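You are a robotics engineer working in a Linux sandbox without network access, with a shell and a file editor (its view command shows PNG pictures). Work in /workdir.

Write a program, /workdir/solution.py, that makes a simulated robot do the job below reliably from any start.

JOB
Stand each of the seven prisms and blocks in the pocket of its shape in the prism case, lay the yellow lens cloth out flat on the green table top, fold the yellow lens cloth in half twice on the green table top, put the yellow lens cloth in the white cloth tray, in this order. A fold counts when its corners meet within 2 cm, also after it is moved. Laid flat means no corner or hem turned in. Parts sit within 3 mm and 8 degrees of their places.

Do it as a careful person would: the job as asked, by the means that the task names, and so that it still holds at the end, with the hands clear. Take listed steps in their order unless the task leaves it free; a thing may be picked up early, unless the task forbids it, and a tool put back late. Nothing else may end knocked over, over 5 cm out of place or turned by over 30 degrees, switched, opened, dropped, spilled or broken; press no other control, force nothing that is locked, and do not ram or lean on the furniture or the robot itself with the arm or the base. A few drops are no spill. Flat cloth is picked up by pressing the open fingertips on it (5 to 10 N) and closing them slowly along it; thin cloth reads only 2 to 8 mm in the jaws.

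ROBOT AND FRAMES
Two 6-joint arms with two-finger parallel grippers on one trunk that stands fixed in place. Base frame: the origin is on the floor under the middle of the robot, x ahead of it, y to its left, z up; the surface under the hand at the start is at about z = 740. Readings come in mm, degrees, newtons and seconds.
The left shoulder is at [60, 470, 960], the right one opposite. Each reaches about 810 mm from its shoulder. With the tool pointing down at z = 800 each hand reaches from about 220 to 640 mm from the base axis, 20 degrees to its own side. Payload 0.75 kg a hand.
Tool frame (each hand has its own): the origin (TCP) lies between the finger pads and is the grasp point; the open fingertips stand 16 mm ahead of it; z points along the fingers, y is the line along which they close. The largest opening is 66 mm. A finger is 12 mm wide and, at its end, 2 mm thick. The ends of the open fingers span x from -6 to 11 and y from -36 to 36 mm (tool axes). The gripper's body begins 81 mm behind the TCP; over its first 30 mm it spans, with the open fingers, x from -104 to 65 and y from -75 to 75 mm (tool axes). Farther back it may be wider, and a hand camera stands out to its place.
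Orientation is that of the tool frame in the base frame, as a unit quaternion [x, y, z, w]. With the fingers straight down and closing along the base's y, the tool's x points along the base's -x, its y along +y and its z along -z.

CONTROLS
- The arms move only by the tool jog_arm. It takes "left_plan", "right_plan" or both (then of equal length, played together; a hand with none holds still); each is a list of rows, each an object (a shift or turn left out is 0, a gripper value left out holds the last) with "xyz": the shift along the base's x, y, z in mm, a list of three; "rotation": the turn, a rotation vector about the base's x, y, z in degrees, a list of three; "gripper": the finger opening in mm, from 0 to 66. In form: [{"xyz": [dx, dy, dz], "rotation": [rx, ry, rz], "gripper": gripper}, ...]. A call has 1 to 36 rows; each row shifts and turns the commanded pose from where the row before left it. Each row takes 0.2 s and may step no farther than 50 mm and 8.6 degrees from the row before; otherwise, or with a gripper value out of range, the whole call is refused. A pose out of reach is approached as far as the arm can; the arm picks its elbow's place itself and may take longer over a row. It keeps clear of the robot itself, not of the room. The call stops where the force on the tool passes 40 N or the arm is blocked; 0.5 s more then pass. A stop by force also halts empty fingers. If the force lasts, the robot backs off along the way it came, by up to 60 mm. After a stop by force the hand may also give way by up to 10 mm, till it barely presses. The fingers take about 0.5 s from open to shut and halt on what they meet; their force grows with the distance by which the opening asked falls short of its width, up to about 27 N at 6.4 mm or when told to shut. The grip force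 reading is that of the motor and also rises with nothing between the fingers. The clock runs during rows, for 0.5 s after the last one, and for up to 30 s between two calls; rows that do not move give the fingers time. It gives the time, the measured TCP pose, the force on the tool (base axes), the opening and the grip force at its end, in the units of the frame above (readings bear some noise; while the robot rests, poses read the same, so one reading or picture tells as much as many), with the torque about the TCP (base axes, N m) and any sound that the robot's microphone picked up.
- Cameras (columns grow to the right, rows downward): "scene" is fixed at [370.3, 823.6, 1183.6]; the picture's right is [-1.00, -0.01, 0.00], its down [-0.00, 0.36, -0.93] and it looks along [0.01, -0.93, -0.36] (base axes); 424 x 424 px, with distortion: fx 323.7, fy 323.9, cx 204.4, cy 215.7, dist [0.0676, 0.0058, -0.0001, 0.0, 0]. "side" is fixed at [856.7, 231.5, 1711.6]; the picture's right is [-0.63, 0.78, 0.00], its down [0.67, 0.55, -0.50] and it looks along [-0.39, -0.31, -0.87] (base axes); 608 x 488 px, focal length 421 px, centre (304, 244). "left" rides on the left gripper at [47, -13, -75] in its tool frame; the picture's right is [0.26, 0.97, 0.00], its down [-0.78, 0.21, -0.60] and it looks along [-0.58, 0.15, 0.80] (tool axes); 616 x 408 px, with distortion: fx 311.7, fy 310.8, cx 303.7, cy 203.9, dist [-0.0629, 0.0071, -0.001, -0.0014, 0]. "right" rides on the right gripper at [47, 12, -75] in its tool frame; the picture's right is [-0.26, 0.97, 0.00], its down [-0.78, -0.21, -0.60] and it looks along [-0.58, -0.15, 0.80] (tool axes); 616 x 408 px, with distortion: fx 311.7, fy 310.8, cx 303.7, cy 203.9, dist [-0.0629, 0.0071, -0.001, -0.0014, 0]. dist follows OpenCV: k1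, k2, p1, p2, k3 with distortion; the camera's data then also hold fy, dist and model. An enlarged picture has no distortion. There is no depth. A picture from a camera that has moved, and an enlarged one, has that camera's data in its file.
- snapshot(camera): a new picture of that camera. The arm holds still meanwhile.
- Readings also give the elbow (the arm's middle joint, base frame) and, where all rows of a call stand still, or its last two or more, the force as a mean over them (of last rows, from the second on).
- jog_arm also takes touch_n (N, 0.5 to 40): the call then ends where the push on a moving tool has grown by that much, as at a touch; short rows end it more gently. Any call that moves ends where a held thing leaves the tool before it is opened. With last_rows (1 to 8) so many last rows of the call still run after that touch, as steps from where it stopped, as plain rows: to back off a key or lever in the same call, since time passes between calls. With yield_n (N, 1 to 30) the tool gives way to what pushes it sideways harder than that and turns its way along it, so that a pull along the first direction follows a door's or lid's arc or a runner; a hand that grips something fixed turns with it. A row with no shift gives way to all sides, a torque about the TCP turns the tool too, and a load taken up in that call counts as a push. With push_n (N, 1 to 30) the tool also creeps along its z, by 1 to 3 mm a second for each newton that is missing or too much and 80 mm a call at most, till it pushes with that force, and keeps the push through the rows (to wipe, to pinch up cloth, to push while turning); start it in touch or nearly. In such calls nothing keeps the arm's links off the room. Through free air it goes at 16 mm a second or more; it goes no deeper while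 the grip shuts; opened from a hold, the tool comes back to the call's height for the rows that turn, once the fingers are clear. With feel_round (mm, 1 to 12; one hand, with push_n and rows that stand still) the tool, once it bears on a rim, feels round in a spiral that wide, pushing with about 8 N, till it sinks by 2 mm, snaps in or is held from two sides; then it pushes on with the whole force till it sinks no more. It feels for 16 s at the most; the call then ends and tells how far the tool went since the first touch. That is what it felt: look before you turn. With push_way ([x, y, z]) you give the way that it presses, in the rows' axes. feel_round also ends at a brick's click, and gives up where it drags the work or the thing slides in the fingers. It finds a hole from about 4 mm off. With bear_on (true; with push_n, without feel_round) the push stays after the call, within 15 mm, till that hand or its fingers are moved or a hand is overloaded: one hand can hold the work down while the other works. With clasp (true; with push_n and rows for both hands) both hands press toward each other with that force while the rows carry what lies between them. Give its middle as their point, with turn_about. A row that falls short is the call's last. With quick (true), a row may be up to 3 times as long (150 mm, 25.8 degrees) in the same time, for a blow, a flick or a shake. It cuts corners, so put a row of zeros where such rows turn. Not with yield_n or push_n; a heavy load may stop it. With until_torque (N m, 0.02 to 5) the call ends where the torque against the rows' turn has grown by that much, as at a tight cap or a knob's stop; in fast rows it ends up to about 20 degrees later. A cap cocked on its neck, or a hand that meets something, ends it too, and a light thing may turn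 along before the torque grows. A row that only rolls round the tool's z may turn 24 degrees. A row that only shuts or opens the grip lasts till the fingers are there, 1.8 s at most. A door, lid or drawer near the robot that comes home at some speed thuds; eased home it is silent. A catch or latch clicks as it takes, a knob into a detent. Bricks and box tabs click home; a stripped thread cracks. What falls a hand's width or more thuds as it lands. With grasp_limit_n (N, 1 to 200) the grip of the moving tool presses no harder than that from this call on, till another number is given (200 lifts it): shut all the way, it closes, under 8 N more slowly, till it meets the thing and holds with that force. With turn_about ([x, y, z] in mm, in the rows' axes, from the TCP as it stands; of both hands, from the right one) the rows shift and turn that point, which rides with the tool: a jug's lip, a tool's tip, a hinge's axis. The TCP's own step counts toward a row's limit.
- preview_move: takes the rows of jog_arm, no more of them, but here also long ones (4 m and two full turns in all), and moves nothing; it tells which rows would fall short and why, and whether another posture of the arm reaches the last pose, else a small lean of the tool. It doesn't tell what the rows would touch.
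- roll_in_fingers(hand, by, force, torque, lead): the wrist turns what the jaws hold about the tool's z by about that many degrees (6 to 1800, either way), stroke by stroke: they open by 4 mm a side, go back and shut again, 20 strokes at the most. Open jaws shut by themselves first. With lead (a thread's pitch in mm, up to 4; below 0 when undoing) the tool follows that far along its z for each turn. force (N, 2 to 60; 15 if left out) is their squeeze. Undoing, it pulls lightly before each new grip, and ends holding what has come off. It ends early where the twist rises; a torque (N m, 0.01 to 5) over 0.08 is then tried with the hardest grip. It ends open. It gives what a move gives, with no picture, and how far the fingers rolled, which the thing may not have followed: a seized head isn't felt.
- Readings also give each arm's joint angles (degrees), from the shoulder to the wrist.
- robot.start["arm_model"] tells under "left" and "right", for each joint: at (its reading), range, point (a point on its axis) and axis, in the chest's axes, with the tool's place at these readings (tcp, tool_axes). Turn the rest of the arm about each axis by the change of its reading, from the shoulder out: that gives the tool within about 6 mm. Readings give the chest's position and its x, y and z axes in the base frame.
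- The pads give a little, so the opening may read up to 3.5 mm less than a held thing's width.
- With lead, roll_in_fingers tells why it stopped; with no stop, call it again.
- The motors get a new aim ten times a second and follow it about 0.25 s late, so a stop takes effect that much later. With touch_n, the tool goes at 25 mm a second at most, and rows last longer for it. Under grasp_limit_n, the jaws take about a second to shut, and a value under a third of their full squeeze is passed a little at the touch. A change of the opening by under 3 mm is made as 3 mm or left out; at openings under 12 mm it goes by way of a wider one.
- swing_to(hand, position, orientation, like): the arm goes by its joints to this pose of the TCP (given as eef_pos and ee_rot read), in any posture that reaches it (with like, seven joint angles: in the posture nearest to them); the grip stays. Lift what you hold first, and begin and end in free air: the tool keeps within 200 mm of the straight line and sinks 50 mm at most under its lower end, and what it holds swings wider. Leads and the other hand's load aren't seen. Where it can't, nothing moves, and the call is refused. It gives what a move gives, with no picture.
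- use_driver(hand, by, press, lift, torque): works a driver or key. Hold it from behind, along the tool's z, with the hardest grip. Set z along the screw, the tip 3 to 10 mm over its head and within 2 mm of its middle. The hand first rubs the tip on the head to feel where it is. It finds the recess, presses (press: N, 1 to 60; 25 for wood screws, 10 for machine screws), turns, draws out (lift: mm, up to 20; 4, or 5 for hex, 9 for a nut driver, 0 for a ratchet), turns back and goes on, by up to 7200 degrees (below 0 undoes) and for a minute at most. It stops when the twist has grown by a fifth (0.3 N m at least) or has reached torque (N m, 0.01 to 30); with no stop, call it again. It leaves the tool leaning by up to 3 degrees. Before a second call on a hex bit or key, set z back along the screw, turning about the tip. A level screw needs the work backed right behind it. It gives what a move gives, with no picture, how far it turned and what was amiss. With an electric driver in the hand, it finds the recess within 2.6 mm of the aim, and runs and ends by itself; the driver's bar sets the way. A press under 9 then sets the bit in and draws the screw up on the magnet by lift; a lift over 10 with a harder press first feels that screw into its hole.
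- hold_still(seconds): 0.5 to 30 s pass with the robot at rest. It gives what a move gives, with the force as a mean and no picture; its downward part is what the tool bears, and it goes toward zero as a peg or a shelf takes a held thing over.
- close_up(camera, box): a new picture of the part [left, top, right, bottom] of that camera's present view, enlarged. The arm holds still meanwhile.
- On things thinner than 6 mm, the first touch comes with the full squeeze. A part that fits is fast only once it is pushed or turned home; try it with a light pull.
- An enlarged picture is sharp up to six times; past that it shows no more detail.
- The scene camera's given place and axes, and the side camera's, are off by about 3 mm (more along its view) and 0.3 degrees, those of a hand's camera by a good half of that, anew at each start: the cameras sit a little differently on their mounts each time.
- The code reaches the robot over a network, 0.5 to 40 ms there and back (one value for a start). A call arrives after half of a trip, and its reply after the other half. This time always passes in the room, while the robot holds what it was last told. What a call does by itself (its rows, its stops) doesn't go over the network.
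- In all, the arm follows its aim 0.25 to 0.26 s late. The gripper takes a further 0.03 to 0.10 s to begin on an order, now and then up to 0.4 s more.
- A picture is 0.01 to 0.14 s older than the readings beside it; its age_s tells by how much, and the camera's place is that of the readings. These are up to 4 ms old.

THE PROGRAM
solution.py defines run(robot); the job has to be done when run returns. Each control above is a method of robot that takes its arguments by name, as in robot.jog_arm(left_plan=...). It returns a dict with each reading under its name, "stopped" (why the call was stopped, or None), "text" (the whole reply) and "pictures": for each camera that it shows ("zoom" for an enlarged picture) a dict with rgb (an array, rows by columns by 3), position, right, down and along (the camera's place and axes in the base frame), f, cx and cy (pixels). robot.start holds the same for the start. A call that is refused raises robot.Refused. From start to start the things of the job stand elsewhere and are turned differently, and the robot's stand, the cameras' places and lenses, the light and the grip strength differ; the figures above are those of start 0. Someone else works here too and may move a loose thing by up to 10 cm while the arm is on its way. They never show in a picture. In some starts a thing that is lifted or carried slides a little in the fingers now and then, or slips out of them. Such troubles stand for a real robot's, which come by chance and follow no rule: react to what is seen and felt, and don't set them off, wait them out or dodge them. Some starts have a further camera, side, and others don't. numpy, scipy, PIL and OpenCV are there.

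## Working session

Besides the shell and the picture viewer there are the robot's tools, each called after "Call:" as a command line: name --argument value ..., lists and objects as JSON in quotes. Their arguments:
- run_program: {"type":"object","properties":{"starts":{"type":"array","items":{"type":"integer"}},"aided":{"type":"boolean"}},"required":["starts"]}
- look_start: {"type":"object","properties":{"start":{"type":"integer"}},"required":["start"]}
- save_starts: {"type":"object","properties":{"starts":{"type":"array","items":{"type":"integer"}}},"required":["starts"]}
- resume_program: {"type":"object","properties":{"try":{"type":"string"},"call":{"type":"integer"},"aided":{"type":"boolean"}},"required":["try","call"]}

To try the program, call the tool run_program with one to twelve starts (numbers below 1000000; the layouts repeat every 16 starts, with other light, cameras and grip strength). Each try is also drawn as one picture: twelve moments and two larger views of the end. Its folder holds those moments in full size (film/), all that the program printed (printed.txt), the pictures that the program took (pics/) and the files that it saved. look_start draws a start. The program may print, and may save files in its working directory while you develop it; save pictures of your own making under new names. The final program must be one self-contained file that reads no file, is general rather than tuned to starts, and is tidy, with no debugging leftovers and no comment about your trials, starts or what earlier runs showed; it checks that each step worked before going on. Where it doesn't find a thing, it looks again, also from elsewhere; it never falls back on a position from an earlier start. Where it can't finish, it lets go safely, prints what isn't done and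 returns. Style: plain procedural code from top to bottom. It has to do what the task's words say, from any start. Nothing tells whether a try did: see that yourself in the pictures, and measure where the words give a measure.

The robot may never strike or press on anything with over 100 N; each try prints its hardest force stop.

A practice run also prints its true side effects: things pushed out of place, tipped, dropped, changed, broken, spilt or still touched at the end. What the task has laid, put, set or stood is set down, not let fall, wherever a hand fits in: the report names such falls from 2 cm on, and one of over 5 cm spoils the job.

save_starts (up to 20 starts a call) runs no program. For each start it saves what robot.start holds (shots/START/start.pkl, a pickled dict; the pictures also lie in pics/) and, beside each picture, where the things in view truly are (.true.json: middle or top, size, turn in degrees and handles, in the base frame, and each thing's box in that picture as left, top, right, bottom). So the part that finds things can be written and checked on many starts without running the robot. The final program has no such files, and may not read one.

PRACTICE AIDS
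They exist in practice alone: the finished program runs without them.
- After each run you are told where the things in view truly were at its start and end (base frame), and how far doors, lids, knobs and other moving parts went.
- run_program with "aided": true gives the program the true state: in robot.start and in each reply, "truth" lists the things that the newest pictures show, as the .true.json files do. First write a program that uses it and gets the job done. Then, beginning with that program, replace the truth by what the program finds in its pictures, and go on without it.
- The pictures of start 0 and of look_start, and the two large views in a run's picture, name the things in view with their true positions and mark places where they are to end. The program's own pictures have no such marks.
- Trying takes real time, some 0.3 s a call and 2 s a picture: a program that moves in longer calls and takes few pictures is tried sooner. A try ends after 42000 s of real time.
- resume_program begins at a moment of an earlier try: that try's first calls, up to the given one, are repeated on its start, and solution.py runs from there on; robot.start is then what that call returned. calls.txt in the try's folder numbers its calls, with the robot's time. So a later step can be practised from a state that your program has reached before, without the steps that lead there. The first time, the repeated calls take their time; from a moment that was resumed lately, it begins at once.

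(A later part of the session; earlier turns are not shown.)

```bash
cd /workdir && cat src/70_cloth.py src/80_fold.py
```

```text
# ---------------------------------------------------------------- seeing the cloth and the tray

CLOTH_SIDE, TRAY_SIDE, TRAY_HEIGHT = 290.0, 210.0, 25.0
MAP_STEP = 2.0
MAP = grid_on((150, -800), (950, 600), MAP_STEP, TABLE_Z + 1.5)
SQUARE = np.array([[1.0, 1], [-1, 1], [-1, -1], [1, -1]]) / 2


def cloth_mask(view):
    r, g, b = np.moveaxis(cv2.GaussianBlur(view["rgb"], (0, 0), 0.6) + 4.0, -1, 0).clip(1.0)
    return (r * g > 3.0 * b * b) & (r > 0.9 * g) & (r < 1.55 * g) & (g > 35)


def largest_patch(mask):
    labels = ndimage.label(mask)[0]
    return ndimage.binary_fill_holes(labels == 1 + np.bincount(labels.ravel(), minlength=2)[1:].argmax())


def depth_in(region):
    """How far each cell of the map lies inside a region; below zero outside it."""
    inner, outer = (cv2.distanceTransform(part.astype(np.uint8), cv2.DIST_L2, 5) for part in (region, ~region))
    return (inner - outer - np.where(region, 0.5, -0.5)).clip(-500, 500) * MAP_STEP


def map_at(values, points):
    cells = (np.asarray(points, float)[..., :2] - MAP[0, 0, :2]) / MAP_STEP
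    return ndimage.map_coordinates(values, [cells[..., 1], cells[..., 0]], order=1, mode="nearest")


def region_of(polygon):
    cells = (np.asarray(polygon)[:, :2] - MAP[0, 0, :2]) / MAP_STEP * 16
    return cv2.fillPoly(np.zeros(MAP.shape[:2], np.uint8), [cells.round().astype(np.int32)], 1, shift=4) > 0


def outline_of(region):
    """Points round a region of the map, counter-clockwise and 2 mm apart."""
    contours = cv2.findContours(region.astype(np.uint8), cv2.RETR_EXTERNAL, cv2.CHAIN_APPROX_NONE)[0]
    line = max(contours, key=len)[::-1, 0] * MAP_STEP + MAP[0, 0, :2]
    line = ndimage.gaussian_filter1d(line, 0.8, axis=0, mode="wrap")
    line = np.r_[line, line[:1]]
    marks = np.r_[0.0, np.cumsum(np.linalg.norm(np.diff(line, axis=0), axis=1))]
    return np.array([np.interp(np.arange(0.0, marks[-1] - 1.0, 2.0), marks, axis) for axis in line.T]).T


def rectangle(place, length, width):
    """The corners of a level rectangle round a pose, counter-clockwise from its far left one."""
    return apply(place, np.c_[SQUARE * [length, width], np.zeros(4)])


def swing_all(goals, floor=TABLE_Z + 70.0, grip=66.0):
    """Take hands through free air to their joints, together."""
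    tracks = {hand: swing_track(hand, q, floor, ()) for hand, q in goals.items()}
    follow(pace(tracks, 45.0), {hand: [grip] for hand in goals})
    return all(gap(tool(hand), tool_at(hand, q))[0] < 15.0 or swing(hand, q, floor) for hand, q in goals.items())


def rest(hand):
    return posture_for(hand, (world[hand]["shoulder"] + [280.0, 0.0, 60.0], pointing(0.0, 15.0)))


def step_aside(hands):
    for hand in hands:
        if np.abs(world[hand]["q"] - rest(hand)).max() > 5.0:
            swing(hand, rest(hand))


def reach_to(hand, point):
    return np.linalg.norm(np.asarray(point)[..., :2] - world[hand]["shoulder"][:2], axis=-1)


def watch(spot):
    """Pictures of a spot of the table from high above, taken by the hands that are near enough."""
    target, goals = lifted(spot, TABLE_Z), {}
    near = sorted(HANDS, key=lambda hand: reach_to(hand, target))
    near = near if reach_to(near[1], target) <= 770.0 else near[:1]
    for hand in near:
        outward = heading(target - world[hand]["shoulder"])
        options = (viewpoint(hand, target, distance, sight_line(outward, tilt), (305, 95 + 50 * len(near)), outward)
                   for distance, tilt in ((510.0, 18.0), (460.0, 5.0), (435.0, -8.0), (380.0, -15.0)))
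        goals[hand] = next((q for q in options if q is not None), None)
    near = [hand for hand in near if goals[hand] is not None]
    if len(near) == 2 and apart({hand: {"q": q, "pose": tool_at(hand, q), "gape": 66.0} for hand, q in goals.items()}) < 30.0:
        near = near[:1]
    swing_all({hand: goals[hand] if hand in near else rest(hand) for hand in HANDS})
    return [look(hand) for hand in near]


def chart(views):
    """Maps of the cloth, of the bare table and of all that the views show."""
    yellow, seen = share_seen(views, [cloth_mask(view) for view in views], MAP)
    green = share_seen(views, [table_and_glass(view)[0] for view in views], MAP)[0]
    return largest_patch(yellow > np.maximum(0.3, 1.1 * green)), green > 0.3, seen > 0.5


def see_cloth():
    """The cloth's outline, from as many views as it takes to see all of it; None if it is nowhere on the table."""
    views, spot, outline = [], world["cloth"], None
    elsewhere = [(450, -50), (520, -380), (520, 250), (680, -250), (420, -600), (420, 550)]
    for _ in range(7):
        views += watch(spot)
        cloth, _, seen = chart(views)
        if cloth.sum() * MAP_STEP ** 2 < 5000.0:
            spot = elsewhere[0]
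            elsewhere = elsewhere[1:] + [spot]
            continue
        outline, world["cloth"] = outline_of(cloth), MAP[cloth].mean(axis=0)
        cut = outline[map_at(depth_in(seen), outline) < 3.0]
        if len(cut) < 3:
            break
        spot = cut[np.linalg.norm(cut - spot[:2], axis=1).argmax()]
    return outline


def area_of(outline):
    return cv2.contourArea(outline.astype(np.float32))


def four_corners(outline, out):
    """An outline's corners as a rectangle's, counter-clockwise from the far left one as seen along the heading `out`."""
    yaw = out + wrap(cv2.minAreaRect(outline.astype(np.float32))[2] - out, 90.0)
    return [{"at": outline[(outline @ bearing(yaw + angle)[:2]).argmax()], "inward": yaw + angle + 180.0, "angle": 90.0}
            for angle in (45.0, 135.0, 225.0, 315.0)]


def shape_of(outline, corners):
    """The lengths of the left, near, right and far side between four corners, and how far the outline strays from them."""
    points = np.array([corner["at"] for corner in corners])
    stray = max(abs(cv2.pointPolygonTest(points.astype(np.float32), point, True)) for point in outline.tolist())
    return np.linalg.norm(np.roll(points, -1, axis=0) - points, axis=1), stray


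def quadrangle(outline, out):
    """Where straight lines along an outline's four sides meet, counter-clockwise from the far left as seen along `out`."""
    ends, lines = np.array([corner["at"] for corner in four_corners(outline, out)]), []
    for first, last in zip(ends, np.roll(ends, -1, axis=0)):
        length, along = np.linalg.norm(last - first), unit(last - first)
        x, y = np.array([along, [-along[1], along[0]]]) @ (outline - (first + last) / 2).T
        own = (np.abs(x) < 0.5 * length - 14.0) & (np.abs(y) < 35.0)
        dx, dy, *point = cv2.fitLine((outline[own] if own.sum() > 5 else np.array([first, last])).astype(np.float32),
                                     cv2.DIST_HUBER, 1.5, 0.01, 0.01).ravel()
        lines.append([-dy, dx, dy * point[0] - dx * point[1]])
    meetings = np.cross(np.roll(lines, 1, axis=0), lines)
    return meetings[:, :2] / (meetings[:, 2:] + 1e-9)


def on_side(quad, side, share=0.5):
    """A spot on the left, near, right or far side (0 to 3) of a quadrangle, described like a corner."""
    first, last = quad[side], quad[(side + 1) % 4]
    return {"at": first + share * (last - first), "inward": heading(last - first) + 90.0, "angle": 180.0, "square": True}


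def corner_of(outline, quad, k):
    """A corner of the cloth's quadrangle, with how far the cloth stops short of it and how blunt it is there."""
    inward = heading(unit(quad[k - 1] - quad[k]) + unit(quad[(k + 1) % 4] - quad[k]))
    depth, across = ((outline - quad[k]) @ turn(2, inward)[:2, :2]).T
    return {"at": quad[k], "inward": inward, "short": depth.min(), "blunt": np.ptp(across[depth < depth.min() + 9.0]) - 18.0}


def frame_of(spot):
    return lifted(spot["at"], TABLE_Z), turn(2, spot["inward"])


def pose_of(quad):
    return lifted(quad.mean(axis=0), TABLE_Z), turn(2, heading(quad[0] + quad[3] - quad[1] - quad[2]))


def sides_of(quad):
    return np.linalg.norm(np.roll(quad, -1, axis=0) - quad, axis=1)


def find_tray(views):
    """The pose of the tray's floor, by matching a white square on the green; None if the views do not show it."""
    greens = [table_and_glass(view)[0] for view in views]
    whites = [(view["rgb"].min(axis=2) > 85) & ~green & ~cloth_mask(view) for view, green in zip(views, greens)]
    white, green = (share_seen(views, masks, MAP + (TRAY_HEIGHT - 4.0) * UP)[0] for masks in (whites, greens))
    evidence, half, best = np.float32(white * (MAP[..., 0] > 200.0) - green), 90, (0.0, None)
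    for yaw in np.arange(-45.0, 45.0, 1.5):
        pattern = np.zeros((2 * half + 1, 2 * half + 1), np.float32)
        for side, value in ((TRAY_SIDE + 40.0, -1.0), (TRAY_SIDE, 1.0), (TRAY_SIDE - 70.0, 0.3)):
            corners = (SQUARE @ turn(2, yaw)[:2, :2].T * side / MAP_STEP + half) * 16
            cv2.fillPoly(pattern, [corners.round().astype(np.int32)], value, shift=4)
        _, score, _, (x, y) = cv2.minMaxLoc(cv2.filter2D(evidence, -1, pattern / np.abs(pattern).sum()))
        if score > best[0]:
            best = (score, (lifted(MAP[y, x], TABLE_Z + 3.0), turn(2, yaw)))
    return best[1] if best[0] > 0.4 else None


def corners_along(outline):
    """The convex corners of an outline, each with its place, inward bisector and angle."""
    def angles(reach):
        ahead, behind = np.roll(outline, -reach, axis=0) - outline, np.roll(outline, reach, axis=0) - outline
        return np.degrees(np.arctan2(behind[:, 1], behind[:, 0]) - np.arctan2(ahead[:, 1], ahead[:, 0])) % 360, ahead

    wide, ahead = angles(14)
    fine = angles(6)[0]
    blunt = wide + fine
    peaks = np.flatnonzero((blunt == ndimage.minimum_filter1d(blunt, 21, mode="wrap")) & (wide < 150))
    return [{"at": outline[k], "inward": heading(ahead[k]) + wide[k] / 2, "angle": wide[k],
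             "doubt": abs(wide[k] - 92.0) + 0.7 * abs(fine[k] - 98.0)} for k in peaks]


def choose_place(room):
    """The pose at which the flat cloth has room on the table, within reach of both hands."""
    clear = depth_in(~region_of(rectangle(world["case"], *2 * CASE_HALF[:2])))
    middles = grid_on((390, -220), (425, 5), 5.0, TABLE_Z).reshape(-1, 1, 3)
    rim = middles + along_outline(SQUARE * 295.0, 20.0, 0.0)[0]
    nearest = map_at(clear, rim).min(axis=1)
    cost = 2.0 * (30.0 - map_at(room, rim[:, rim[0, :, 0] > 280.0]).min(axis=1)).clip(0)
    cost += 3.0 * (30.0 - nearest).clip(0) + 0.3 * (70.0 - nearest).clip(0) - 0.5 * middles[:, 0, 0]
    reach = reach_to("left", middles + [147.0, 147.0, 0.0])[:, 0]
    cost += 0.1 * reach + 0.4 * (reach - 670.0).clip(0) + 10.0 * (reach - 715.0).clip(0)
    return middles[cost.argmin(), 0], np.eye(3)


# ---------------------------------------------------------------- handling the cloth

TIP = np.array([0.0, 0.0, 16.0])
ACROSS = {"left": -1.0, "right": 1.0}
# A pinch has one fingertip on the cloth and ploughs a corner or hem up to it with the other. Its tries, in order:
# the opening, how far inside the cloth its middle lies, and how much lower the outer fingertip is, to stay on the table.
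CLOTH_PINCHES = {"corner": [(32.0, 9.0, 1.0), (36.0, 14.0, 1.0), (32.0, 23.0, 0.0)],
                 "hem": [(40.0, 13.0, 0.7), (44.0, 17.0, 1.1), (40.0, 27.0, 0.0)]}


def tip(hand):
    return apply(tool(hand), TIP)


def tip_pose(point, yaw, lean):
    """The pose that puts the lower part of the fingertips on a point."""
    R = pointing(yaw, lean)
    return point + UP * 6.0 * abs(R[2, 0]) + np.clip(lean / 6.0, -4.0, 4.0) * bearing(yaw) - R @ TIP, R


def effort(hand, pose):
    """Joints for a pose and how awkward they are; (None, inf) out of reach."""
    q = posture_for(hand, pose)
    if q is None:
        return None, np.inf
    beyond = np.array([q[1] - 60.0, 48.0 - q[2], abs(q[3]), 40.0 - q[4], abs(q[5]) - 100.0]).clip(0)
    return q, beyond @ [2.0, 1.5, 0.1, 1.0, 0.3]


def arm_points(hand, q):
    """Points on a hand's body and its forearm."""
    pose, (_, elbow, wrist) = tool_at(hand, q), chain(hand, q)
    forearm = [box_corners(point, [25.0] * 3) for point in np.linspace(wrist, elbow, 6)]
    return np.concatenate([apply(pose, BODY_CORNERS), apply(pose, BODY[:, 0]), [apply(pose, TIP)], *forearm])


def apart(ways):
    """How much room both hands leave each other in these stances."""
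    for hand, way in ways.items():
        if "points" not in way:
            way["points"] = arm_points(hand, way["q"])
    return min(clearance(ways[a]["pose"], ways[a]["gape"], ways[b]["points"]) for a, b in (HANDS, HANDS[::-1]))


def things():
    """Points on the tray's rim, on the case and on the prisms."""
    rim = along_outline(SQUARE * TRAY_SIDE, 6.0, 0.0)[0]
    return np.concatenate([apply(world["tray"], rim + z * UP) for z in (8.0, TRAY_HEIGHT - 3.0)] + [obstacles(None)])


def stances(hand, options, gape=0.0):
    """From (point, yaw, lean, cost), the ways in which a hand can have its fingertips there; the best first."""
    ways, points = [], things()
    for point, yaw, lean, cost in options:
        pose = tip_pose(point, yaw, lean)
        q, awkward = effort(hand, pose)
        if q is not None:
            room = clearance(pose, gape, points[np.abs(points - pose[0]).max(axis=1) < 170.0])
            cost += awkward + 0.25 * abs(lean - 15.0) + 3.0 * max(0.0, 14.0 - room)
            if room > 4.0:
                ways.append({"cost": cost, "point": point, "yaw": yaw, "lean": lean, "gape": gape, "pose": pose, "q": q})
    return sorted(ways, key=lambda way: way["cost"])


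def joint_stances(options):
    """Choices from each hand's stances that keep the hands apart; the best first."""
    choices = itertools.product(*(ways[:36] for ways in options.values()))
    for choice in sorted(choices, key=lambda ways: sum(way["cost"] for way in ways)):
        if len(choice) == 1 or apart(dict(zip(options, choice))) > 30.0:
            yield dict(zip(options, choice))


def closing_way(corner, yaw):
    """The heading from the outer finger to the inner one."""
    return corner["inward"] + wrap(yaw + 90.0 - corner["inward"], 180.0)


def pinch_point(corner, depth):
    return lifted(corner["at"], TABLE_Z) + depth * bearing(corner["inward"])


def hover_joints(hand, way):
    """Joints that hold a hand over its stance, so that its camera has the spot in plain view; None out of reach."""
    for back, rise in ((35.0, 70.0), (15.0, 55.0), (0.0, 40.0)):
        point = way["point"] + rise * UP - (back + 0.85 * rise * np.tan(np.radians(way["lean"]))) * bearing(way["yaw"])
        q = joints_for(hand, tip_pose(point, way["yaw"], way["lean"]), way["q"], 0.5)
        if q is not None:
            return q
    return None


def pinch_stances(hand, corner, penalty=lambda yaw: 0.0):
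    """Stances for pinching a corner or a spot of a hem; `penalty` weighs the hand's heading."""
    kind, spread = ("hem", range(-20, 21, 10)) if corner.get("square") else ("corner", range(-45, 46, 15))
    (gape, depth, drop), found = CLOTH_PINCHES[kind][0], []
    options = [(pinch_point(corner, depth), yaw, lean, 0.1 * abs(off) + penalty(yaw))
               for off, side, lean in itertools.product(spread, (-90, 90), (-30, -15, 0, 15, 30, 40, 47))
               for yaw in [wrap(corner["inward"] + off + side)]]
    for way in stances(hand, options, gape)[:45]:
        way.update(kind=kind, corner=corner, hover=hover_joints(hand, way))
        way["cost"] += effort(hand, pinch_pose(way, -6.0, drop))[1] - effort(hand, way["pose"])[1]
        found += [way] * bool(way["hover"] is not None and way["cost"] < np.inf)
    return sorted(found, key=lambda way: way["cost"])


def has_cloth(hand):
    return 0.8 < opening(hand) < 14.0


def sharpened(corner, view):
    """A corner as a close view shows it, but no farther off, as a raised one seems to be; None if it is not there."""
    cloth, green, seen = chart([view])
    outline, inward = outline_of(cloth) if cloth.any() else np.zeros((0, 2)), bearing(corner["inward"])[:2]
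    outline = outline[(np.linalg.norm(outline - corner["at"], axis=1) < 28.0) & (map_at(depth_in(seen), outline) > 3.0)]
    if corner.get("square"):
        if map_at(green, [corner["at"] + 16.0 * inward])[0] or map_at(cloth, [corner["at"] - 20.0 * inward])[0]:
            return None
        off = np.median((outline - corner["at"]) @ inward) if len(outline) >= 8 else 0.0
        return dict(corner, at=corner["at"] + np.clip(off, -5.0, 5.0) * (abs(off) < 13.0) * inward)
    if len(outline) < 8:
        return None
    away = np.linalg.norm(outline - corner["at"], axis=1)
    found = outline[(outline @ inward + 0.2 * away if corner["angle"] < 140.0 else away).argmin()]
    sight = unit(corner["at"] - view["pose"][0][:2])
    return dict(corner, at=found - max(0.0, (found - corner["at"]) @ sight - 3.0) * sight)


def inspect(chosen):
    """Take the hands over their stances, and give the corners as seen from there; None if one is not found."""
    swing_all({hand: way["hover"] for hand, way in chosen.items()}, TABLE_Z + 65.0)
    corners = {hand: sharpened(way["corner"], look(hand)) for hand, way in chosen.items()}
    return None if None in corners.values() else corners


def roll_for(way, drop, gape):
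    """The turn that makes the outer fingertip lower than the inner one by `drop`."""
    return np.degrees(drop / np.maximum(gape, 14.0))[..., None] * bearing(closing_way(way["corner"], way["yaw"]) - 90.0)


def pinch_pose(way, height, drop):
    """A stance's pose at a height, rolled so that the outer fingertip is the lower one."""
    position, R = tip_pose(way["point"] + height * UP, way["yaw"], way["lean"])
    rolled = to_matrix(roll_for(way, drop, way["gape"])) @ R
    return position + (R - rolled) @ TIP + way["gape"] / 2 * abs(rolled[2, 1]) * UP, rolled


def rub(rows, force, **options):
    """Play each hand's rows while it presses down."""
    plans = {hand + "_plan": [{}, {}] + own + [{}] for hand, own in rows.items()}
    take_readings(world["robot"].jog_arm(push_n=force, push_way=[0, 0, -1], **plans, **options))


def press_and_close(chosen):
    """Press the open fingertips on the cloth's corners and close them slowly."""
    def poses(height):
        return {hand: pinch_pose(way, height, way["drop"]) for hand, way in chosen.items()}

    high = {hand: shifted(pose, -0.5 * chosen[hand]["lean"] * bearing(chosen[hand]["yaw"])) for hand, pose in poses(42.0).items()}
    move({hand: [high[hand], pose] for hand, pose in poses(13.0).items()}, 15.0, {hand: way["gape"] for hand, way in chosen.items()})
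    settle(poses(8.0), 1.5, 2)
    if max(gap(tool(hand), pose)[0] for hand, pose in poses(8.0).items()) > 15.0:
        return
    move({hand: [pose] for hand, pose in poses(-2.0).items()}, 4.0)
    for hand, way in chosen.items():
        way["touch"] = lifted(tip(hand), TABLE_Z) + opening(hand) / 2 * bearing(closing_way(way["corner"], way["yaw"]))
    for _ in range(5):
        plans, rows = {}, int(max(opening(hand) for hand in chosen) / 4.0) + 1
        for hand, way in chosen.items():
            left = opening(hand) * (opening(hand) > 6.0)
            step = left / rows / 2 * bearing(closing_way(way["corner"], way["yaw"]))
            gapes = np.linspace(left, 0.0, rows + 1)
            plans[hand + "_plan"] = [{"gripper": left}] + [
                {"gripper": float(gape), "xyz": step.tolist(), "rotation": roll.tolist()}
                for gape, roll in zip(gapes[1:], np.diff(roll_for(way, way["drop"], gapes), axis=0))] + [{}, {}]
        reply = take_readings(world["robot"].jog_arm(push_n=7.0, push_way=[0, 0, -1], **plans))
        if not reply["stopped"] and all(opening(hand) < 6.0 or reply[hand + "_gripper_force"] > 12.0 for hand in chosen):
            break
    if any(opening(hand) > 3.5 and world["readings"][hand + "_gripper_force"] < 12.0 for hand in chosen):
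        log("EARLY", opening("left"), opening("right"))
        set_grips({hand: 0.0 for hand in chosen}, 3)


def release(hands, gape=24.0):
    """Open the fingers a little and lift them off the cloth."""
    set_grips({hand: gape for hand in hands}, 3)
    move({hand: [shifted(tool(hand), 25.0 * UP - 25.0 * tool(hand)[1][:, 2])] for hand in hands}, 10.0)


def pinch(chosen):
    """Pinch up the cloth at these stances, deeper where a hand misses. Tells whether all hands have got it."""
    empty = dict(chosen)
    for attempt in range(3):
        corners = inspect(empty)
        if corners is None:
            break
        for hand, way in empty.items():
            gape, depth, drop = CLOTH_PINCHES[way["kind"]][attempt]
            way.update(corner=corners[hand], point=pinch_point(corners[hand], depth), gape=gape, depth=depth, drop=drop)
            world[hand]["stance"] = way
        press_and_close(empty)
        empty = {hand: way for hand, way in empty.items() if not has_cloth(hand) or opening(hand) < 1.25}
        if not empty:
            return True
        release(empty)
    if len(empty) < len(chosen):
        release([hand for hand in chosen if hand not in empty])
    return False


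def plan_way(ways, yaws, start):
    """Poses that lead the fingertips through points, near the headings wished for, with the hands leaning as their
    reach needs. Gives them and the last stances, or None."""
    poses, last = {hand: [] for hand in ways}, start
    for k in range(len(next(iter(ways.values())))):
        choices = {}
        for hand, way in ways.items():
            yaw, lean, most = last[hand]["yaw"], last[hand]["lean"], min(47.0 + 0.4 * (way[k][2] - TABLE_Z), 85.0)
            choices[hand] = stances(hand, [
                (way[k], yaw + spin, min(lean + tilt, most), 0.15 * (abs(spin) + abs(tilt)) + 0.4 * abs(wrap(yaw + spin - yaws[hand][k])))
                for spin in (-80, -50, -30, -15, -5, 0, 5, 15, 30, 50, 80) for tilt in (-40, -25, -10, 0, 10, 25, 40)
                if -36.0 < lean + tilt <= most + 10.0])
        last = next(joint_stances(choices), None)
        if last is None:
            return None
        for hand, way in last.items():
            poses[hand].append(way["pose"])
    return poses, last


def lead(ways, yaws, speed=25.0):
    """Lead the fingertips through points. Tells whether they got through, still holding the cloth."""
    plan = plan_way(ways, yaws, {hand: world[hand]["stance"] for hand in ways})
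    if plan is None or not all(has_cloth(hand) for hand in ways):
        return False
    for hand in ways:
        world[hand]["stance"] = plan[1][hand]
    return move(plan[0], speed) and all(has_cloth(hand) for hand in ways)


def bar():
    """Middle, heading from right to left, and length of the line between the fingertips of both hands."""
    line = tip("left") - tip("right")
    return (tip("left") + tip("right")) / 2, heading(line), np.linalg.norm(line)


def lead_bar(steps, speed=25.0):
    """Lead the line between the fingertips through steps like those of bar(); the hands turn with it."""
    ways = {hand: [middle + side * length * bearing(angle) for middle, angle, length in steps]
            for hand, side in zip(HANDS, (0.5, -0.5))}
    return lead(ways, {hand: [angle + world[hand]["to bar"] for _, angle, _ in steps] for hand in HANDS}, speed)


def stretch(middle, angle, length, most):
    """Draw the hands apart till the cloth holds them back. Gives the length at which it is just taut."""
    while length < most and lead_bar([(middle, angle, length + 9.0)], 10.0):
        length += 9.0
        taut = bar()[2]
        if taut < length - 6.0:
            lead_bar([(middle, angle, 2 * taut - length - 6.0)], 10.0)
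            return taut - 6.0
    return length


def draping(end, out, hang, room=np.inf):
    """The fingertips' way down that trails a hanging cloth onto the table, to lie from `end` along `out`.

    It begins no farther from `end` than `room` times the hanging length.
    """
    steps = [(1.34, 1.2), (1.22, 1.03), (0.97, 0.88), (0.6, 0.55), (0.25, 0.2), (0.08, 0.04), (0.0, 0.0)]
    return [np.maximum(end + hang * min(x, room) * out + (hang * z + 7.0) * UP, [205.0, -np.inf, 0.0]) for x, z in steps]


def lay_down(end, out, across):
    """Lift the cloth by both hands, draw it taut and trail it onto the table. Tells whether it went well."""
    middle, angle, length = bar()
    for hand in HANDS:
        world[hand]["to bar"] = world[hand]["stance"]["yaw"] - angle
    top = draping(end, out, 280.0, 0.7)[0]
    rise = [(lifted(middle + t * (top - middle), TABLE_Z + z * (top[2] - TABLE_Z)), angle + t * wrap(across - angle),
             length - 6.0) for t, z in ((0.0, 0.15), (0.05, 0.4), (0.2, 0.7), (0.45, 0.9), (0.7, 1.0), (1.0, 1.0))]
    if not lead_bar(rise):
        return False
    length = stretch(top, across, length - 6.0, 340.0)
    return any(lead_bar([(point, across, length) for point in draping(end, out, 280.0, room)])
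               for room in (1.34, 1.24, 1.14, 1.04, 0.9, 0.7))


def trail(hand, way, yaw):
    """Lift the cloth by one hand till it hangs free, and trail it down this way. Tells whether it went well."""
    first = tip(hand)
    rise = [lifted(first + t * (way[0] - first), max(first[2], TABLE_Z + z * (way[0][2] - TABLE_Z)))
            for t, z in ((0.0, 0.13), (0.0, 0.4), (0.1, 0.65), (0.3, 0.9), (0.7, 1.0))]
    return lead({hand: rise + way}, {hand: [yaw] * len(rise + way)})


def trail_across(hand, place):
    """Trail the cloth along a free strip of the table that both hands reach. Gives its direction, or None."""
    blocked, lanes, shoulder = cKDTree(things()[things()[:, 0] > 200.0, :2]), [], world[hand]["shoulder"]
    for angle, x, y in itertools.product(range(0, 360, 15), (-30, 0, 30, 60), range(-90, 91, 30)):
        out = bearing(angle)
        lane = place[0] + [x, y, 0.0] + np.outer(np.linspace(-190.0, 190.0, 17), out)
        cost = (130.0 - blocked.query(lane[:, :2])[0].min()).clip(0) + 4.0 * (265.0 - lane[:, 0].min()).clip(0)
        reach = np.linalg.norm([(lane[0] - shoulder)[:2], (draping(lane[0], out, 360.0)[0] - shoulder)[:2]], axis=1)
        cost += 1.5 * (reach - [680.0, 720.0]).clip(0).sum() + 0.3 * abs(lane[8, 1]) + 0.3 * abs(abs(out[1]) * 100.0 - 70.0)
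        lanes.append((cost, lane[0], out))
    lanes.sort(key=lambda lane: lane[0])
    for (_, end, out), room in itertools.product(lanes[:12:4] + lanes[20:200:30], (1.34, 1.15, 0.95)):
        if has_cloth(hand) and trail(hand, draping(end, out, 360.0, room), heading(end - shoulder)):
            return out
    return None


def put_down(place):
    """Set down whatever the hands still hold, and let go of it."""
    holding = [hand for hand in HANDS if has_cloth(hand)]
    if holding and tip(holding[-1])[2] > TABLE_Z + 30.0:
        hand = max(holding, key=opening)
        other, holding = HANDS[hand == "left"], [hand]
        release([other], 66.0)
        swing(other, rest(other))
        if trail_across(hand, place) is None and has_cloth(hand):
            outward = heading(place[0] - world[hand]["shoulder"])
            low = stances(hand, [(place[0] + 20.0 * UP - back * bearing(outward), outward, lean, back)
                                 for lean in (0, 15, 30, 45) for back in (0.0, 60.0, 120.0)])
            if low:
                swing(hand, low[0]["q"], TABLE_Z + 200.0, 25.0)
    if holding:
        release(holding)


def push_tray(travel):
    """Slide the tray to the right or to the left, with the open right fingers at the middle of its side."""
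    middle, way = world["tray"][0], world["tray"][1][:, 1] * np.sign(travel[1])
    first, last = (lifted(point - TRAY_SIDE / 2 * way, TABLE_Z + 8.0) for point in (middle - 28.0 * way, middle + travel - 11.0 * way))
    points = (first + 60.0 * UP, first, first + 17.0 * way, last, last - 15.0 * way + 60.0 * UP)
    for lean, side in itertools.product((0, 15, -15, 30), (0, 180)):
        poses = [tip_pose(point, heading(way) + side, lean) for point in points]
        joints = [posture_for("right", pose) for pose in poses]
        if all(q is not None for q in joints) and np.ptp(joints, axis=0).max() < 75.0:
            return swing("right", joints[0], grip=60.0) and all(move({"right": [pose]}, 12.0) for pose in poses[1:])
    return False
```

```bash
cd /workdir && cat src/10_arm.py src/20_move.py src/90_start.py
```

```text
"""Stand seven prisms in their case, then spread a lens cloth, fold it twice and put it in its tray.

All lengths are in mm and all angles in degrees. A pose is a pair (position, rotation matrix).
"""
import itertools

import cv2
import numpy as np
from scipy import ndimage
from scipy.optimize import least_squares, linear_sum_assignment
from scipy.spatial import cKDTree
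from scipy.spatial.transform import Rotation

HANDS = ("left", "right")
TABLE_Z = 740.0
UP = np.array([0.0, 0.0, 1.0])

# What the program knows at the moment: the robot, its last readings, and a record for each arm.
world = {}


# ---------------------------------------------------------------- geometry

def unit(v):
    v = np.asarray(v, float)
    return v / (np.linalg.norm(v, axis=-1, keepdims=True) + 1e-12)


def turn(axis, angle):
    """Rotation matrix about the base axis 0, 1 or 2."""
    c, s = np.cos(np.radians(angle)), np.sin(np.radians(angle))
    i, j = (axis + 1) % 3, (axis + 2) % 3
    R = np.eye(3)
    R[i, i] = R[j, j] = c
    R[j, i], R[i, j] = s, -s
    return R


def to_matrix(rotvec):
    return cv2.Rodrigues(np.radians(np.asarray(rotvec, float)))[0]


def to_rotvec(R):
    return Rotation.from_matrix(R).as_rotvec(degrees=True)


def heading(v):
    return float(np.degrees(np.arctan2(v[1], v[0])))


def bearing(angle):
    return np.array([np.cos(np.radians(angle)), np.sin(np.radians(angle)), 0.0])


def wrap(angle, period=360.0):
    return (angle + period / 2) % period - period / 2


def lifted(xy, z):
    return np.array([xy[0], xy[1], z], float)


def pointing(yaw, lean=0.0):
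    """Fingers down, leaning by `lean` toward the heading `yaw`, and closing across that heading."""
    return turn(2, yaw) @ turn(1, 180.0 - lean)


def compose(a, b):
    return a[0] + a[1] @ b[0], a[1] @ b[1]


def inverse(a):
    return -a[1].T @ a[0], a[1].T


def apply(pose, points):
    return np.asarray(points, float) @ pose[1].T + pose[0]


def blend(a, b, t):
    return a[0] + t * (b[0] - a[0]), to_matrix(t * to_rotvec(b[1] @ a[1].T)) @ a[1]


def gap(a, b):
    """Distance and angle between two poses."""
    return float(np.linalg.norm(a[0] - b[0])), float(np.linalg.norm(to_rotvec(a[1] @ b[1].T)))


# ---------------------------------------------------------------- the arms' kinematics

UPPER_ARM, ELBOW_SET, FOREARM, HAND_LENGTH = 305.9, 11.22, 299.9, 199.8
JOINTS = [0, 1, 3, 4, 5, 6]
JOINT_LOW = np.array([-175.0, -104.0, 25.0, -175.0, -105.0, -175.0])
JOINT_HIGH = np.array([175.0, 70.0, 178.0, 175.0, 126.0, 175.0])
SENSE = {"left": np.array([-1, 1, 1, -1, 1, -1.0]), "right": np.ones(6)}
TOOL_AXES = turn(1, 90.0)
USUAL_WRIST = np.array([0.0, 0.0, 0.0, 0.0, 90.0, 0.0])


def chain(hand, q):
    """Tool pose, elbow and wrist of the ideal arm at the joint angles q."""
    q = q * SENSE[hand]
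    waist = turn(2, q[0])
    elbow = world[hand]["shoulder"] + waist @ turn(1, q[1] + ELBOW_SET)[:, 2] * UPPER_ARM
    forearm = waist @ turn(1, q[1] + q[2] - 90.0)
    wrist = elbow + forearm[:, 0] * FOREARM
    R = forearm @ turn(0, q[3]) @ turn(1, q[4]) @ turn(0, q[5]) @ TOOL_AXES
    return (wrist + R[:, 2] * HAND_LENGTH, R), elbow, wrist


def ideal_joints(hand, pose, near):
    """Joint angles of the ideal arm for a pose, with the wrist's posture nearest to `near`; None beyond reach."""
    d = pose[0] - pose[1][:, 2] * HAND_LENGTH - world[hand]["shoulder"]
    span, rise = np.linalg.norm(d), np.degrees(np.arctan2(d[2], np.hypot(d[0], d[1])))
    if not 60.0 < span < UPPER_ARM + FOREARM - 0.5:
        return None
    at_shoulder = np.degrees(np.arccos((UPPER_ARM ** 2 + span ** 2 - FOREARM ** 2) / (2 * UPPER_ARM * span)))
    at_wrist = np.degrees(np.arccos((FOREARM ** 2 + span ** 2 - UPPER_ARM ** 2) / (2 * FOREARM * span)))
    waist, shoulder, pitch = heading(d), 90.0 - rise - at_shoulder - ELBOW_SET, at_wrist - rise
    W = (turn(2, waist) @ turn(1, pitch)).T @ pose[1] @ TOOL_AXES.T
    bend = np.degrees(np.arccos(np.clip(W[0, 0], -1, 1)))
    roll, spin = heading([-W[2, 0], W[1, 0]]), heading([W[0, 2], W[0, 1]])
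    options = [np.array([waist, shoulder, pitch + 90.0 - shoulder, *w]) * SENSE[hand]
               for w in ((roll, bend, spin), (wrap(roll + 180.0), -bend, wrap(spin + 180.0)))]
    return min(options, key=lambda q: np.abs(q - near)[3:5].sum())


def gravity_load(hand, q):
    """Rough torque of the arm's weight on each joint, in N m."""
    (_, R), elbow, wrist = chain(hand, q)
    shoulder, waist = world[hand]["shoulder"], q[0] * SENSE[hand][0]
    out, along = bearing(waist), unit(wrist - elbow)
    hand_centre = wrist + 90.0 * R[:, 2] - 15.0 * R[:, 0]
    moment = np.cross(hand_centre - wrist, -UP) * 0.009
    pitch_axis = to_matrix(along * q[3] * SENSE[hand][3]) @ bearing(waist + 90.0)
    at_elbow = ((hand_centre - elbow) * 0.009 + (wrist - elbow) * 0.0035) @ out
    at_shoulder = at_elbow + (elbow - shoulder) @ out * 0.020
    return np.array([0.0, at_shoulder, at_elbow, moment @ along, moment @ pitch_axis, moment @ R[:, 2]]) * SENSE[hand]


# The calibration of an arm: joint zeros, joint flex, shift and tilt of its foot, shift and tilt of its camera.
ZEROS, FLEX, FOOT_SHIFT, FOOT_TILT, LENS_SHIFT, LENS_TILT = (
    slice(0, 6), slice(6, 12), slice(12, 15), slice(15, 18), slice(18, 21), slice(21, 24))
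CALIBRATION_SPREAD = np.array([1.0, 0.8, 0.8, 3.0, 2.0, 3.0] + [0.01, 0.06, 0.1, 0.5, 0.5, 0.01]
                              + [1.0] * 3 + [0.3] * 3 + [2.0] * 3 + [0.2] * 3)


def foot_pose(hand, calibration):
    R, shoulder = to_matrix(calibration[FOOT_TILT]), world[hand]["shoulder"]
    return shoulder - R @ shoulder + calibration[FOOT_SHIFT], R


def tool_at(hand, q, calibration=None, load=None):
    """Where the tool truly is when the joints read q."""
    c = world[hand]["calibration"] if calibration is None else calibration
    load = gravity_load(hand, q) if load is None else load
    return compose(foot_pose(hand, c), chain(hand, q + c[ZEROS] + c[FLEX] * load)[0])


def camera_mount(hand, calibration=None):
    c = world[hand]["calibration"] if calibration is None else calibration
    position, R = world[hand]["mount"]
    return position + c[LENS_SHIFT], to_matrix(c[LENS_TILT]) @ R


def joints_for(hand, pose, near=None, margin=2.0):
    """Joint readings that truly bring the tool to a pose; None if it is out of reach."""
    c = world[hand]["calibration"]
    near = world[hand]["q"] if near is None else near
    q = ideal_joints(hand, compose(inverse(foot_pose(hand, c)), pose), near + c[ZEROS])
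    if q is None:
        return None
    q = q - c[ZEROS] - c[FLEX] * gravity_load(hand, q - c[ZEROS])
    room = np.array([1.0, 1.0, 4.0, 3.0, 2.0, 3.0]) * margin
    return q if np.all((q > JOINT_LOW + room) & (q < JOINT_HIGH - room)) else None


def posture_for(hand, pose, margin=2.0):
    """Joints for a pose with the wrist bent the usual way and clear of its straight position; else None."""
    q = joints_for(hand, pose, USUAL_WRIST, margin)
    return q if q is not None and q[4] > 14.0 and abs(q[3]) < 110.0 else None


def tool(hand):
    return tool_at(hand, world[hand]["q"])


def opening(hand):
    return world["readings"][hand + "_opening"]


def read_joints(hand, readings):
    """Joint angles, sharpened with the finer readings of the elbow and the tool."""
    q = np.array(readings[hand + "_joint angles"], float)[JOINTS]
    R = Rotation.from_quat(readings[hand + "_ee_rot"]).as_matrix()

    def misfit(x):
        (position, axes), elbow, _ = chain(hand, x)
        twist = axes @ R.T
        return np.r_[(x - q) / 0.04, (position - readings[hand + "_eef_pos"]) / 0.15,
                     (elbow - readings[hand + "_elbow"]) / 0.2, (twist - twist.T)[[2, 0, 1], [1, 2, 0]] / 0.0016]

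    r = misfit(q)
    slope = np.array([(misfit(q + 0.01 * e) - r) / 0.01 for e in np.eye(6)]).T
    return q - np.linalg.lstsq(slope, r, rcond=None)[0]


# ---------------------------------------------------------------- moving the arms

# A joint rests short of its command: its weight sags it, and friction holds it anywhere in a band.
# An arm's "slack" tells where in that band each joint is, from -1 to 1.
SAG = np.array([0.0, 0.17, 0.125, 0.5, 0.6, 0.0])
BAND = np.array([0.15, 0.50, 0.48, 0.12, 0.20, 0.15])
BAND_PER_LOAD = np.array([0.0, 0.09, 0.0, 0.0, 0.0, 0.0])


def friction_band(hand, q):
    return BAND + BAND_PER_LOAD * np.abs(gravity_load(hand, q))


def command_for(hand, q, slack):
    return q - SAG * gravity_load(hand, q) + slack * friction_band(hand, q)


def take_readings(reply, commands=None):
    """Note a reply; `commands` holds the last joint command of each hand that was moved."""
    world["readings"] = reply
    for hand in HANDS:
        arm = world[hand]
        q = read_joints(hand, reply)
        if commands and hand in commands:
            command = q if reply["stopped"] else commands[hand]
            slack = (command - command_for(hand, q, 0.0)) / friction_band(hand, q)
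            arm["slack"] = np.clip(slack, -1.0, 1.0)
        arm["q"] = q
    return reply


def rows_along(hand, path):
    """The rows that lead the joints through `path`, and the last joint command."""
    arm = world[hand]
    q, slack = arm["q"], arm["slack"]
    command = command_for(hand, q, slack)
    pose, rows = chain(hand, command)[0], []
    for target in path:
        moving = np.abs(target - q) > 0.03
        slack, q = np.where(moving, np.sign(target - q), slack), np.where(moving, target, q)
        command = command_for(hand, target, slack)
        ahead = chain(hand, command)[0]
        rows.append({"xyz": ahead[0] - pose[0], "rotation": to_rotvec(ahead[1] @ pose[1].T)})
        pose = ahead
    return rows, command


def within_row_limits(rows):
    """Carry what exceeds a row's limits over to the next row."""
    shift, twist, result = np.zeros(3), np.eye(3), []
    for row in rows:
        shift, twist = shift + row["xyz"], to_matrix(row["rotation"]) @ twist
        step = shift * min(1.0, 49.0 / (np.linalg.norm(shift) + 1e-9))
        rotvec = to_rotvec(twist)
        rotvec *= min(1.0, 8.5 / (np.linalg.norm(rotvec) + 1e-9))
        shift, twist = shift - step, twist @ to_matrix(-rotvec)
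        result.append(dict(row, xyz=step.tolist(), rotation=rotvec.tolist()))
    return result


def follow(paths, grips=None, **options):
    """Lead one or both hands through joint paths of equal length; `grips` gives openings row by row."""
    count = len(next(iter(paths.values())))
    for first in range(0, count, 36):
        plans, commands = {}, {}
        for hand, path in paths.items():
            rows, commands[hand] = rows_along(hand, path[first:first + 36])
            for row, grip in zip(rows, (grips or {}).get(hand, [])[first:first + 36]):
                row["gripper"] = float(np.clip(grip, 0.0, 66.0))
            plans[hand + "_plan"] = within_row_limits(rows)
        reply = take_readings(world["robot"].jog_arm(**plans, **options), commands)
        if reply["stopped"]:
            return False
    return True


def pace(tracks, speed):
    """Rows for dense joint tracks of equal length: at most `speed` mm a row, easing in and out."""
    effort = 0.0
    for hand, track in tracks.items():
        poses = [chain(hand, q)[0] for q in track]
        steps = np.array([gap(a, b) for a, b in zip(poses, poses[1:])])
        swing = np.abs(np.diff(track, axis=0)).max(axis=1)
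        effort = np.maximum(effort, np.max([steps[:, 0] / speed, steps[:, 1] / 7.0, swing / 12.0], axis=0))
    marks = np.r_[0.0, np.cumsum(effort + 1e-9)]
    count = int(np.ceil(marks[-1])) + (2 if marks[-1] > 1.0 else 1 if marks[-1] > 0.3 else 0)
    weights = np.minimum(np.minimum(np.arange(1, count + 1) / 2.0, np.arange(count, 0, -1) / 2.5), 1.0)
    at = np.cumsum(weights) / weights.sum() * marks[-1]
    return {hand: np.array([np.interp(at, marks, joint) for joint in np.array(track).T]).T
            for hand, track in tracks.items()}


def straight_track(hand, poses, q=None, steps=8):
    """Joints along straight lines through `poses`, from q on; None where the arm cannot follow them."""
    track = [world[hand]["q"] if q is None else q]
    for goal in poses:
        origin = tool_at(hand, track[-1])
        for t in np.arange(1, steps + 1) / steps:
            ahead = joints_for(hand, blend(origin, goal, t), track[-1], margin=0.5)
            if ahead is None or np.abs(ahead - track[-1]).max() > 60.0:
                return None
            track.append(ahead)
    return np.array(track)


def move(goals, speed=30.0, grips=None, **options):
    """Move hands in straight lines through their lists of poses. Tells whether they got through."""
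    tracks = {hand: straight_track(hand, poses) for hand, poses in goals.items()}
    if any(track is None for track in tracks.values()):
        return False
    return follow(pace(tracks, speed), {hand: [grip] for hand, grip in (grips or {}).items()}, **options)


def settle(goals, tolerance=1.0, tries=3):
    """Bring hands to their poses, correcting until they are within `tolerance`."""
    for _ in range(tries):
        off = {hand: [pose] for hand, pose in goals.items()
               if np.max(np.array(gap(tool(hand), pose)) / [1.0, 0.6]) > tolerance}
        if not off or not move(off, speed=15.0):
            break
    return all(gap(tool(hand), pose)[0] < 3.0 * tolerance for hand, pose in goals.items())


def set_grips(grips, rows=1, **options):
    """Open or shut fingers, evenly over some rows, with the arms at rest."""
    plans = {hand + "_plan": [{"gripper": float(np.clip(g, 0.0, 66.0))}
                              for g in np.linspace(opening(hand), grip, rows + 1)[1:]]
             for hand, grip in grips.items()}
    return take_readings(world["robot"].jog_arm(**plans, **options))


# A finger's sections in the tool frame: z, least and greatest x, and its inner and outer y from the pad.
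FINGER = np.array([[-75.0, -25, 23, 5, 28], [-51, -36, 27, 4, 28], [-34, -29, 13, 3, 24], [16, -7, 5.5, 0, 2.5]])
# The rest of the hand as boxes (middle and half size): rail, camera, housing and wrist.
BODY = np.array([[[0, 0, -95], [33, 77, 16]], [[42, 0, -89], [23, 25, 11]],
                 [[-75, 0, -118], [40, 27, 22]], [[0, 0, -175], [42, 45, 65]]], float)


def box_corners(centre, half):
    return np.asarray(centre, float) + np.array(list(itertools.product((-1, 1), repeat=3))) * half


def finger_corners(section, gape, side):
    z, x_low, x_high, y_in, y_out = section
    return np.array([[x, side * (gape / 2 + y), z] for x in (x_low, x_high) for y in (y_in, y_out)])


BODY_CORNERS = np.concatenate([box_corners(*box) for box in BODY])


def lowest_point(pose, gape=66.0, load=()):
    """Height of the lowest point of the hand and of the points `load` (tool frame) that it carries."""
    fingers = [finger_corners(section, gape, side) for section in FINGER for side in (-1, 1)]
    return apply(pose, np.concatenate([BODY_CORNERS, *fingers, np.reshape(load, (-1, 3))]))[:, 2].min()


def clearance(pose, gape, points):
    """Distance from the hand, with the space between its fingers, to the nearest of some points."""
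    local = apply(inverse(pose), np.reshape(points, (-1, 3)))
    x, y, z = local.T
    x_low, x_high, _, y_out = (np.interp(z, FINGER[:, 0], column) for column in FINGER[:, 1:].T)
    beyond = [np.c_[np.maximum(x_low - x, x - x_high), np.abs(y) - gape / 2 - y_out, np.abs(z + 30.0) - 46.0]]
    beyond += [np.abs(local - middle) - half for middle, half in BODY]
    return min(np.linalg.norm(part.clip(0), axis=1).min(initial=np.inf) for part in beyond)


def swing_track(hand, goal, floor, load):
    """Joints from here to the joints `goal`, arched to keep the hand above `floor`; a load is kept at that height."""
    track = np.linspace(world[hand]["q"], goal, 25)
    ends = [lowest_point(tool_at(hand, q), load=load) for q in track[[0, -1]]]
    for k, way in enumerate(track[1:-1], 1):
        least = min(floor, ends[0] + 25.0 * k, ends[1] + 25.0 * (24 - k))
        most = max(floor, ends[0] - 10.0 * k, ends[1] - 10.0 * (24 - k)) if len(load) else np.inf
        for _ in range(6):
            pose = tool_at(hand, way)
            height = lowest_point(pose, load=load)
            lack = np.clip(height, least, most) - height
            if abs(lack) < 1.0:
                break
            way[1] -= np.degrees(lack / max(np.linalg.norm((pose[0] - world[hand]["shoulder"])[:2]), 250.0))
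    return track


def swing(hand, goal, floor=TABLE_Z + 70.0, speed=45.0, grip=None, load=()):
    """Take a hand through free air to the joints `goal`. Tells whether it arrived."""
    for _ in range(2):
        follow(pace({hand: swing_track(hand, goal, floor, load)}, speed), None if grip is None else {hand: [grip]})
        if gap(tool(hand), tool_at(hand, goal))[0] < 15.0 and np.abs(world[hand]["q"] - goal).max() < 25.0:
            return True
    return False


# ---------------------------------------------------------------- the job

def wake_up(robot):
    start = robot.start
    world.update(robot=robot, sightings=[], stay=0, case=None, loose={}, seated={}, missed=[],
                 lenses={camera: as_view(picture) for camera, picture in start["pictures"].items()})
    for hand in HANDS:
        shoulder = np.array(start["arm_model"][hand]["point"][1]) + [0.0, 0.0, start["chest position"][2]]
        world[hand] = {"shoulder": shoulder, "calibration": np.zeros(len(CALIBRATION_SPREAD)), "slack": np.zeros(6)}
        world[hand]["q"] = read_joints(hand, start)
        world[hand]["mount"] = compose(inverse(tool(hand)), world["lenses"][hand]["pose"])
    take_readings(start)
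```

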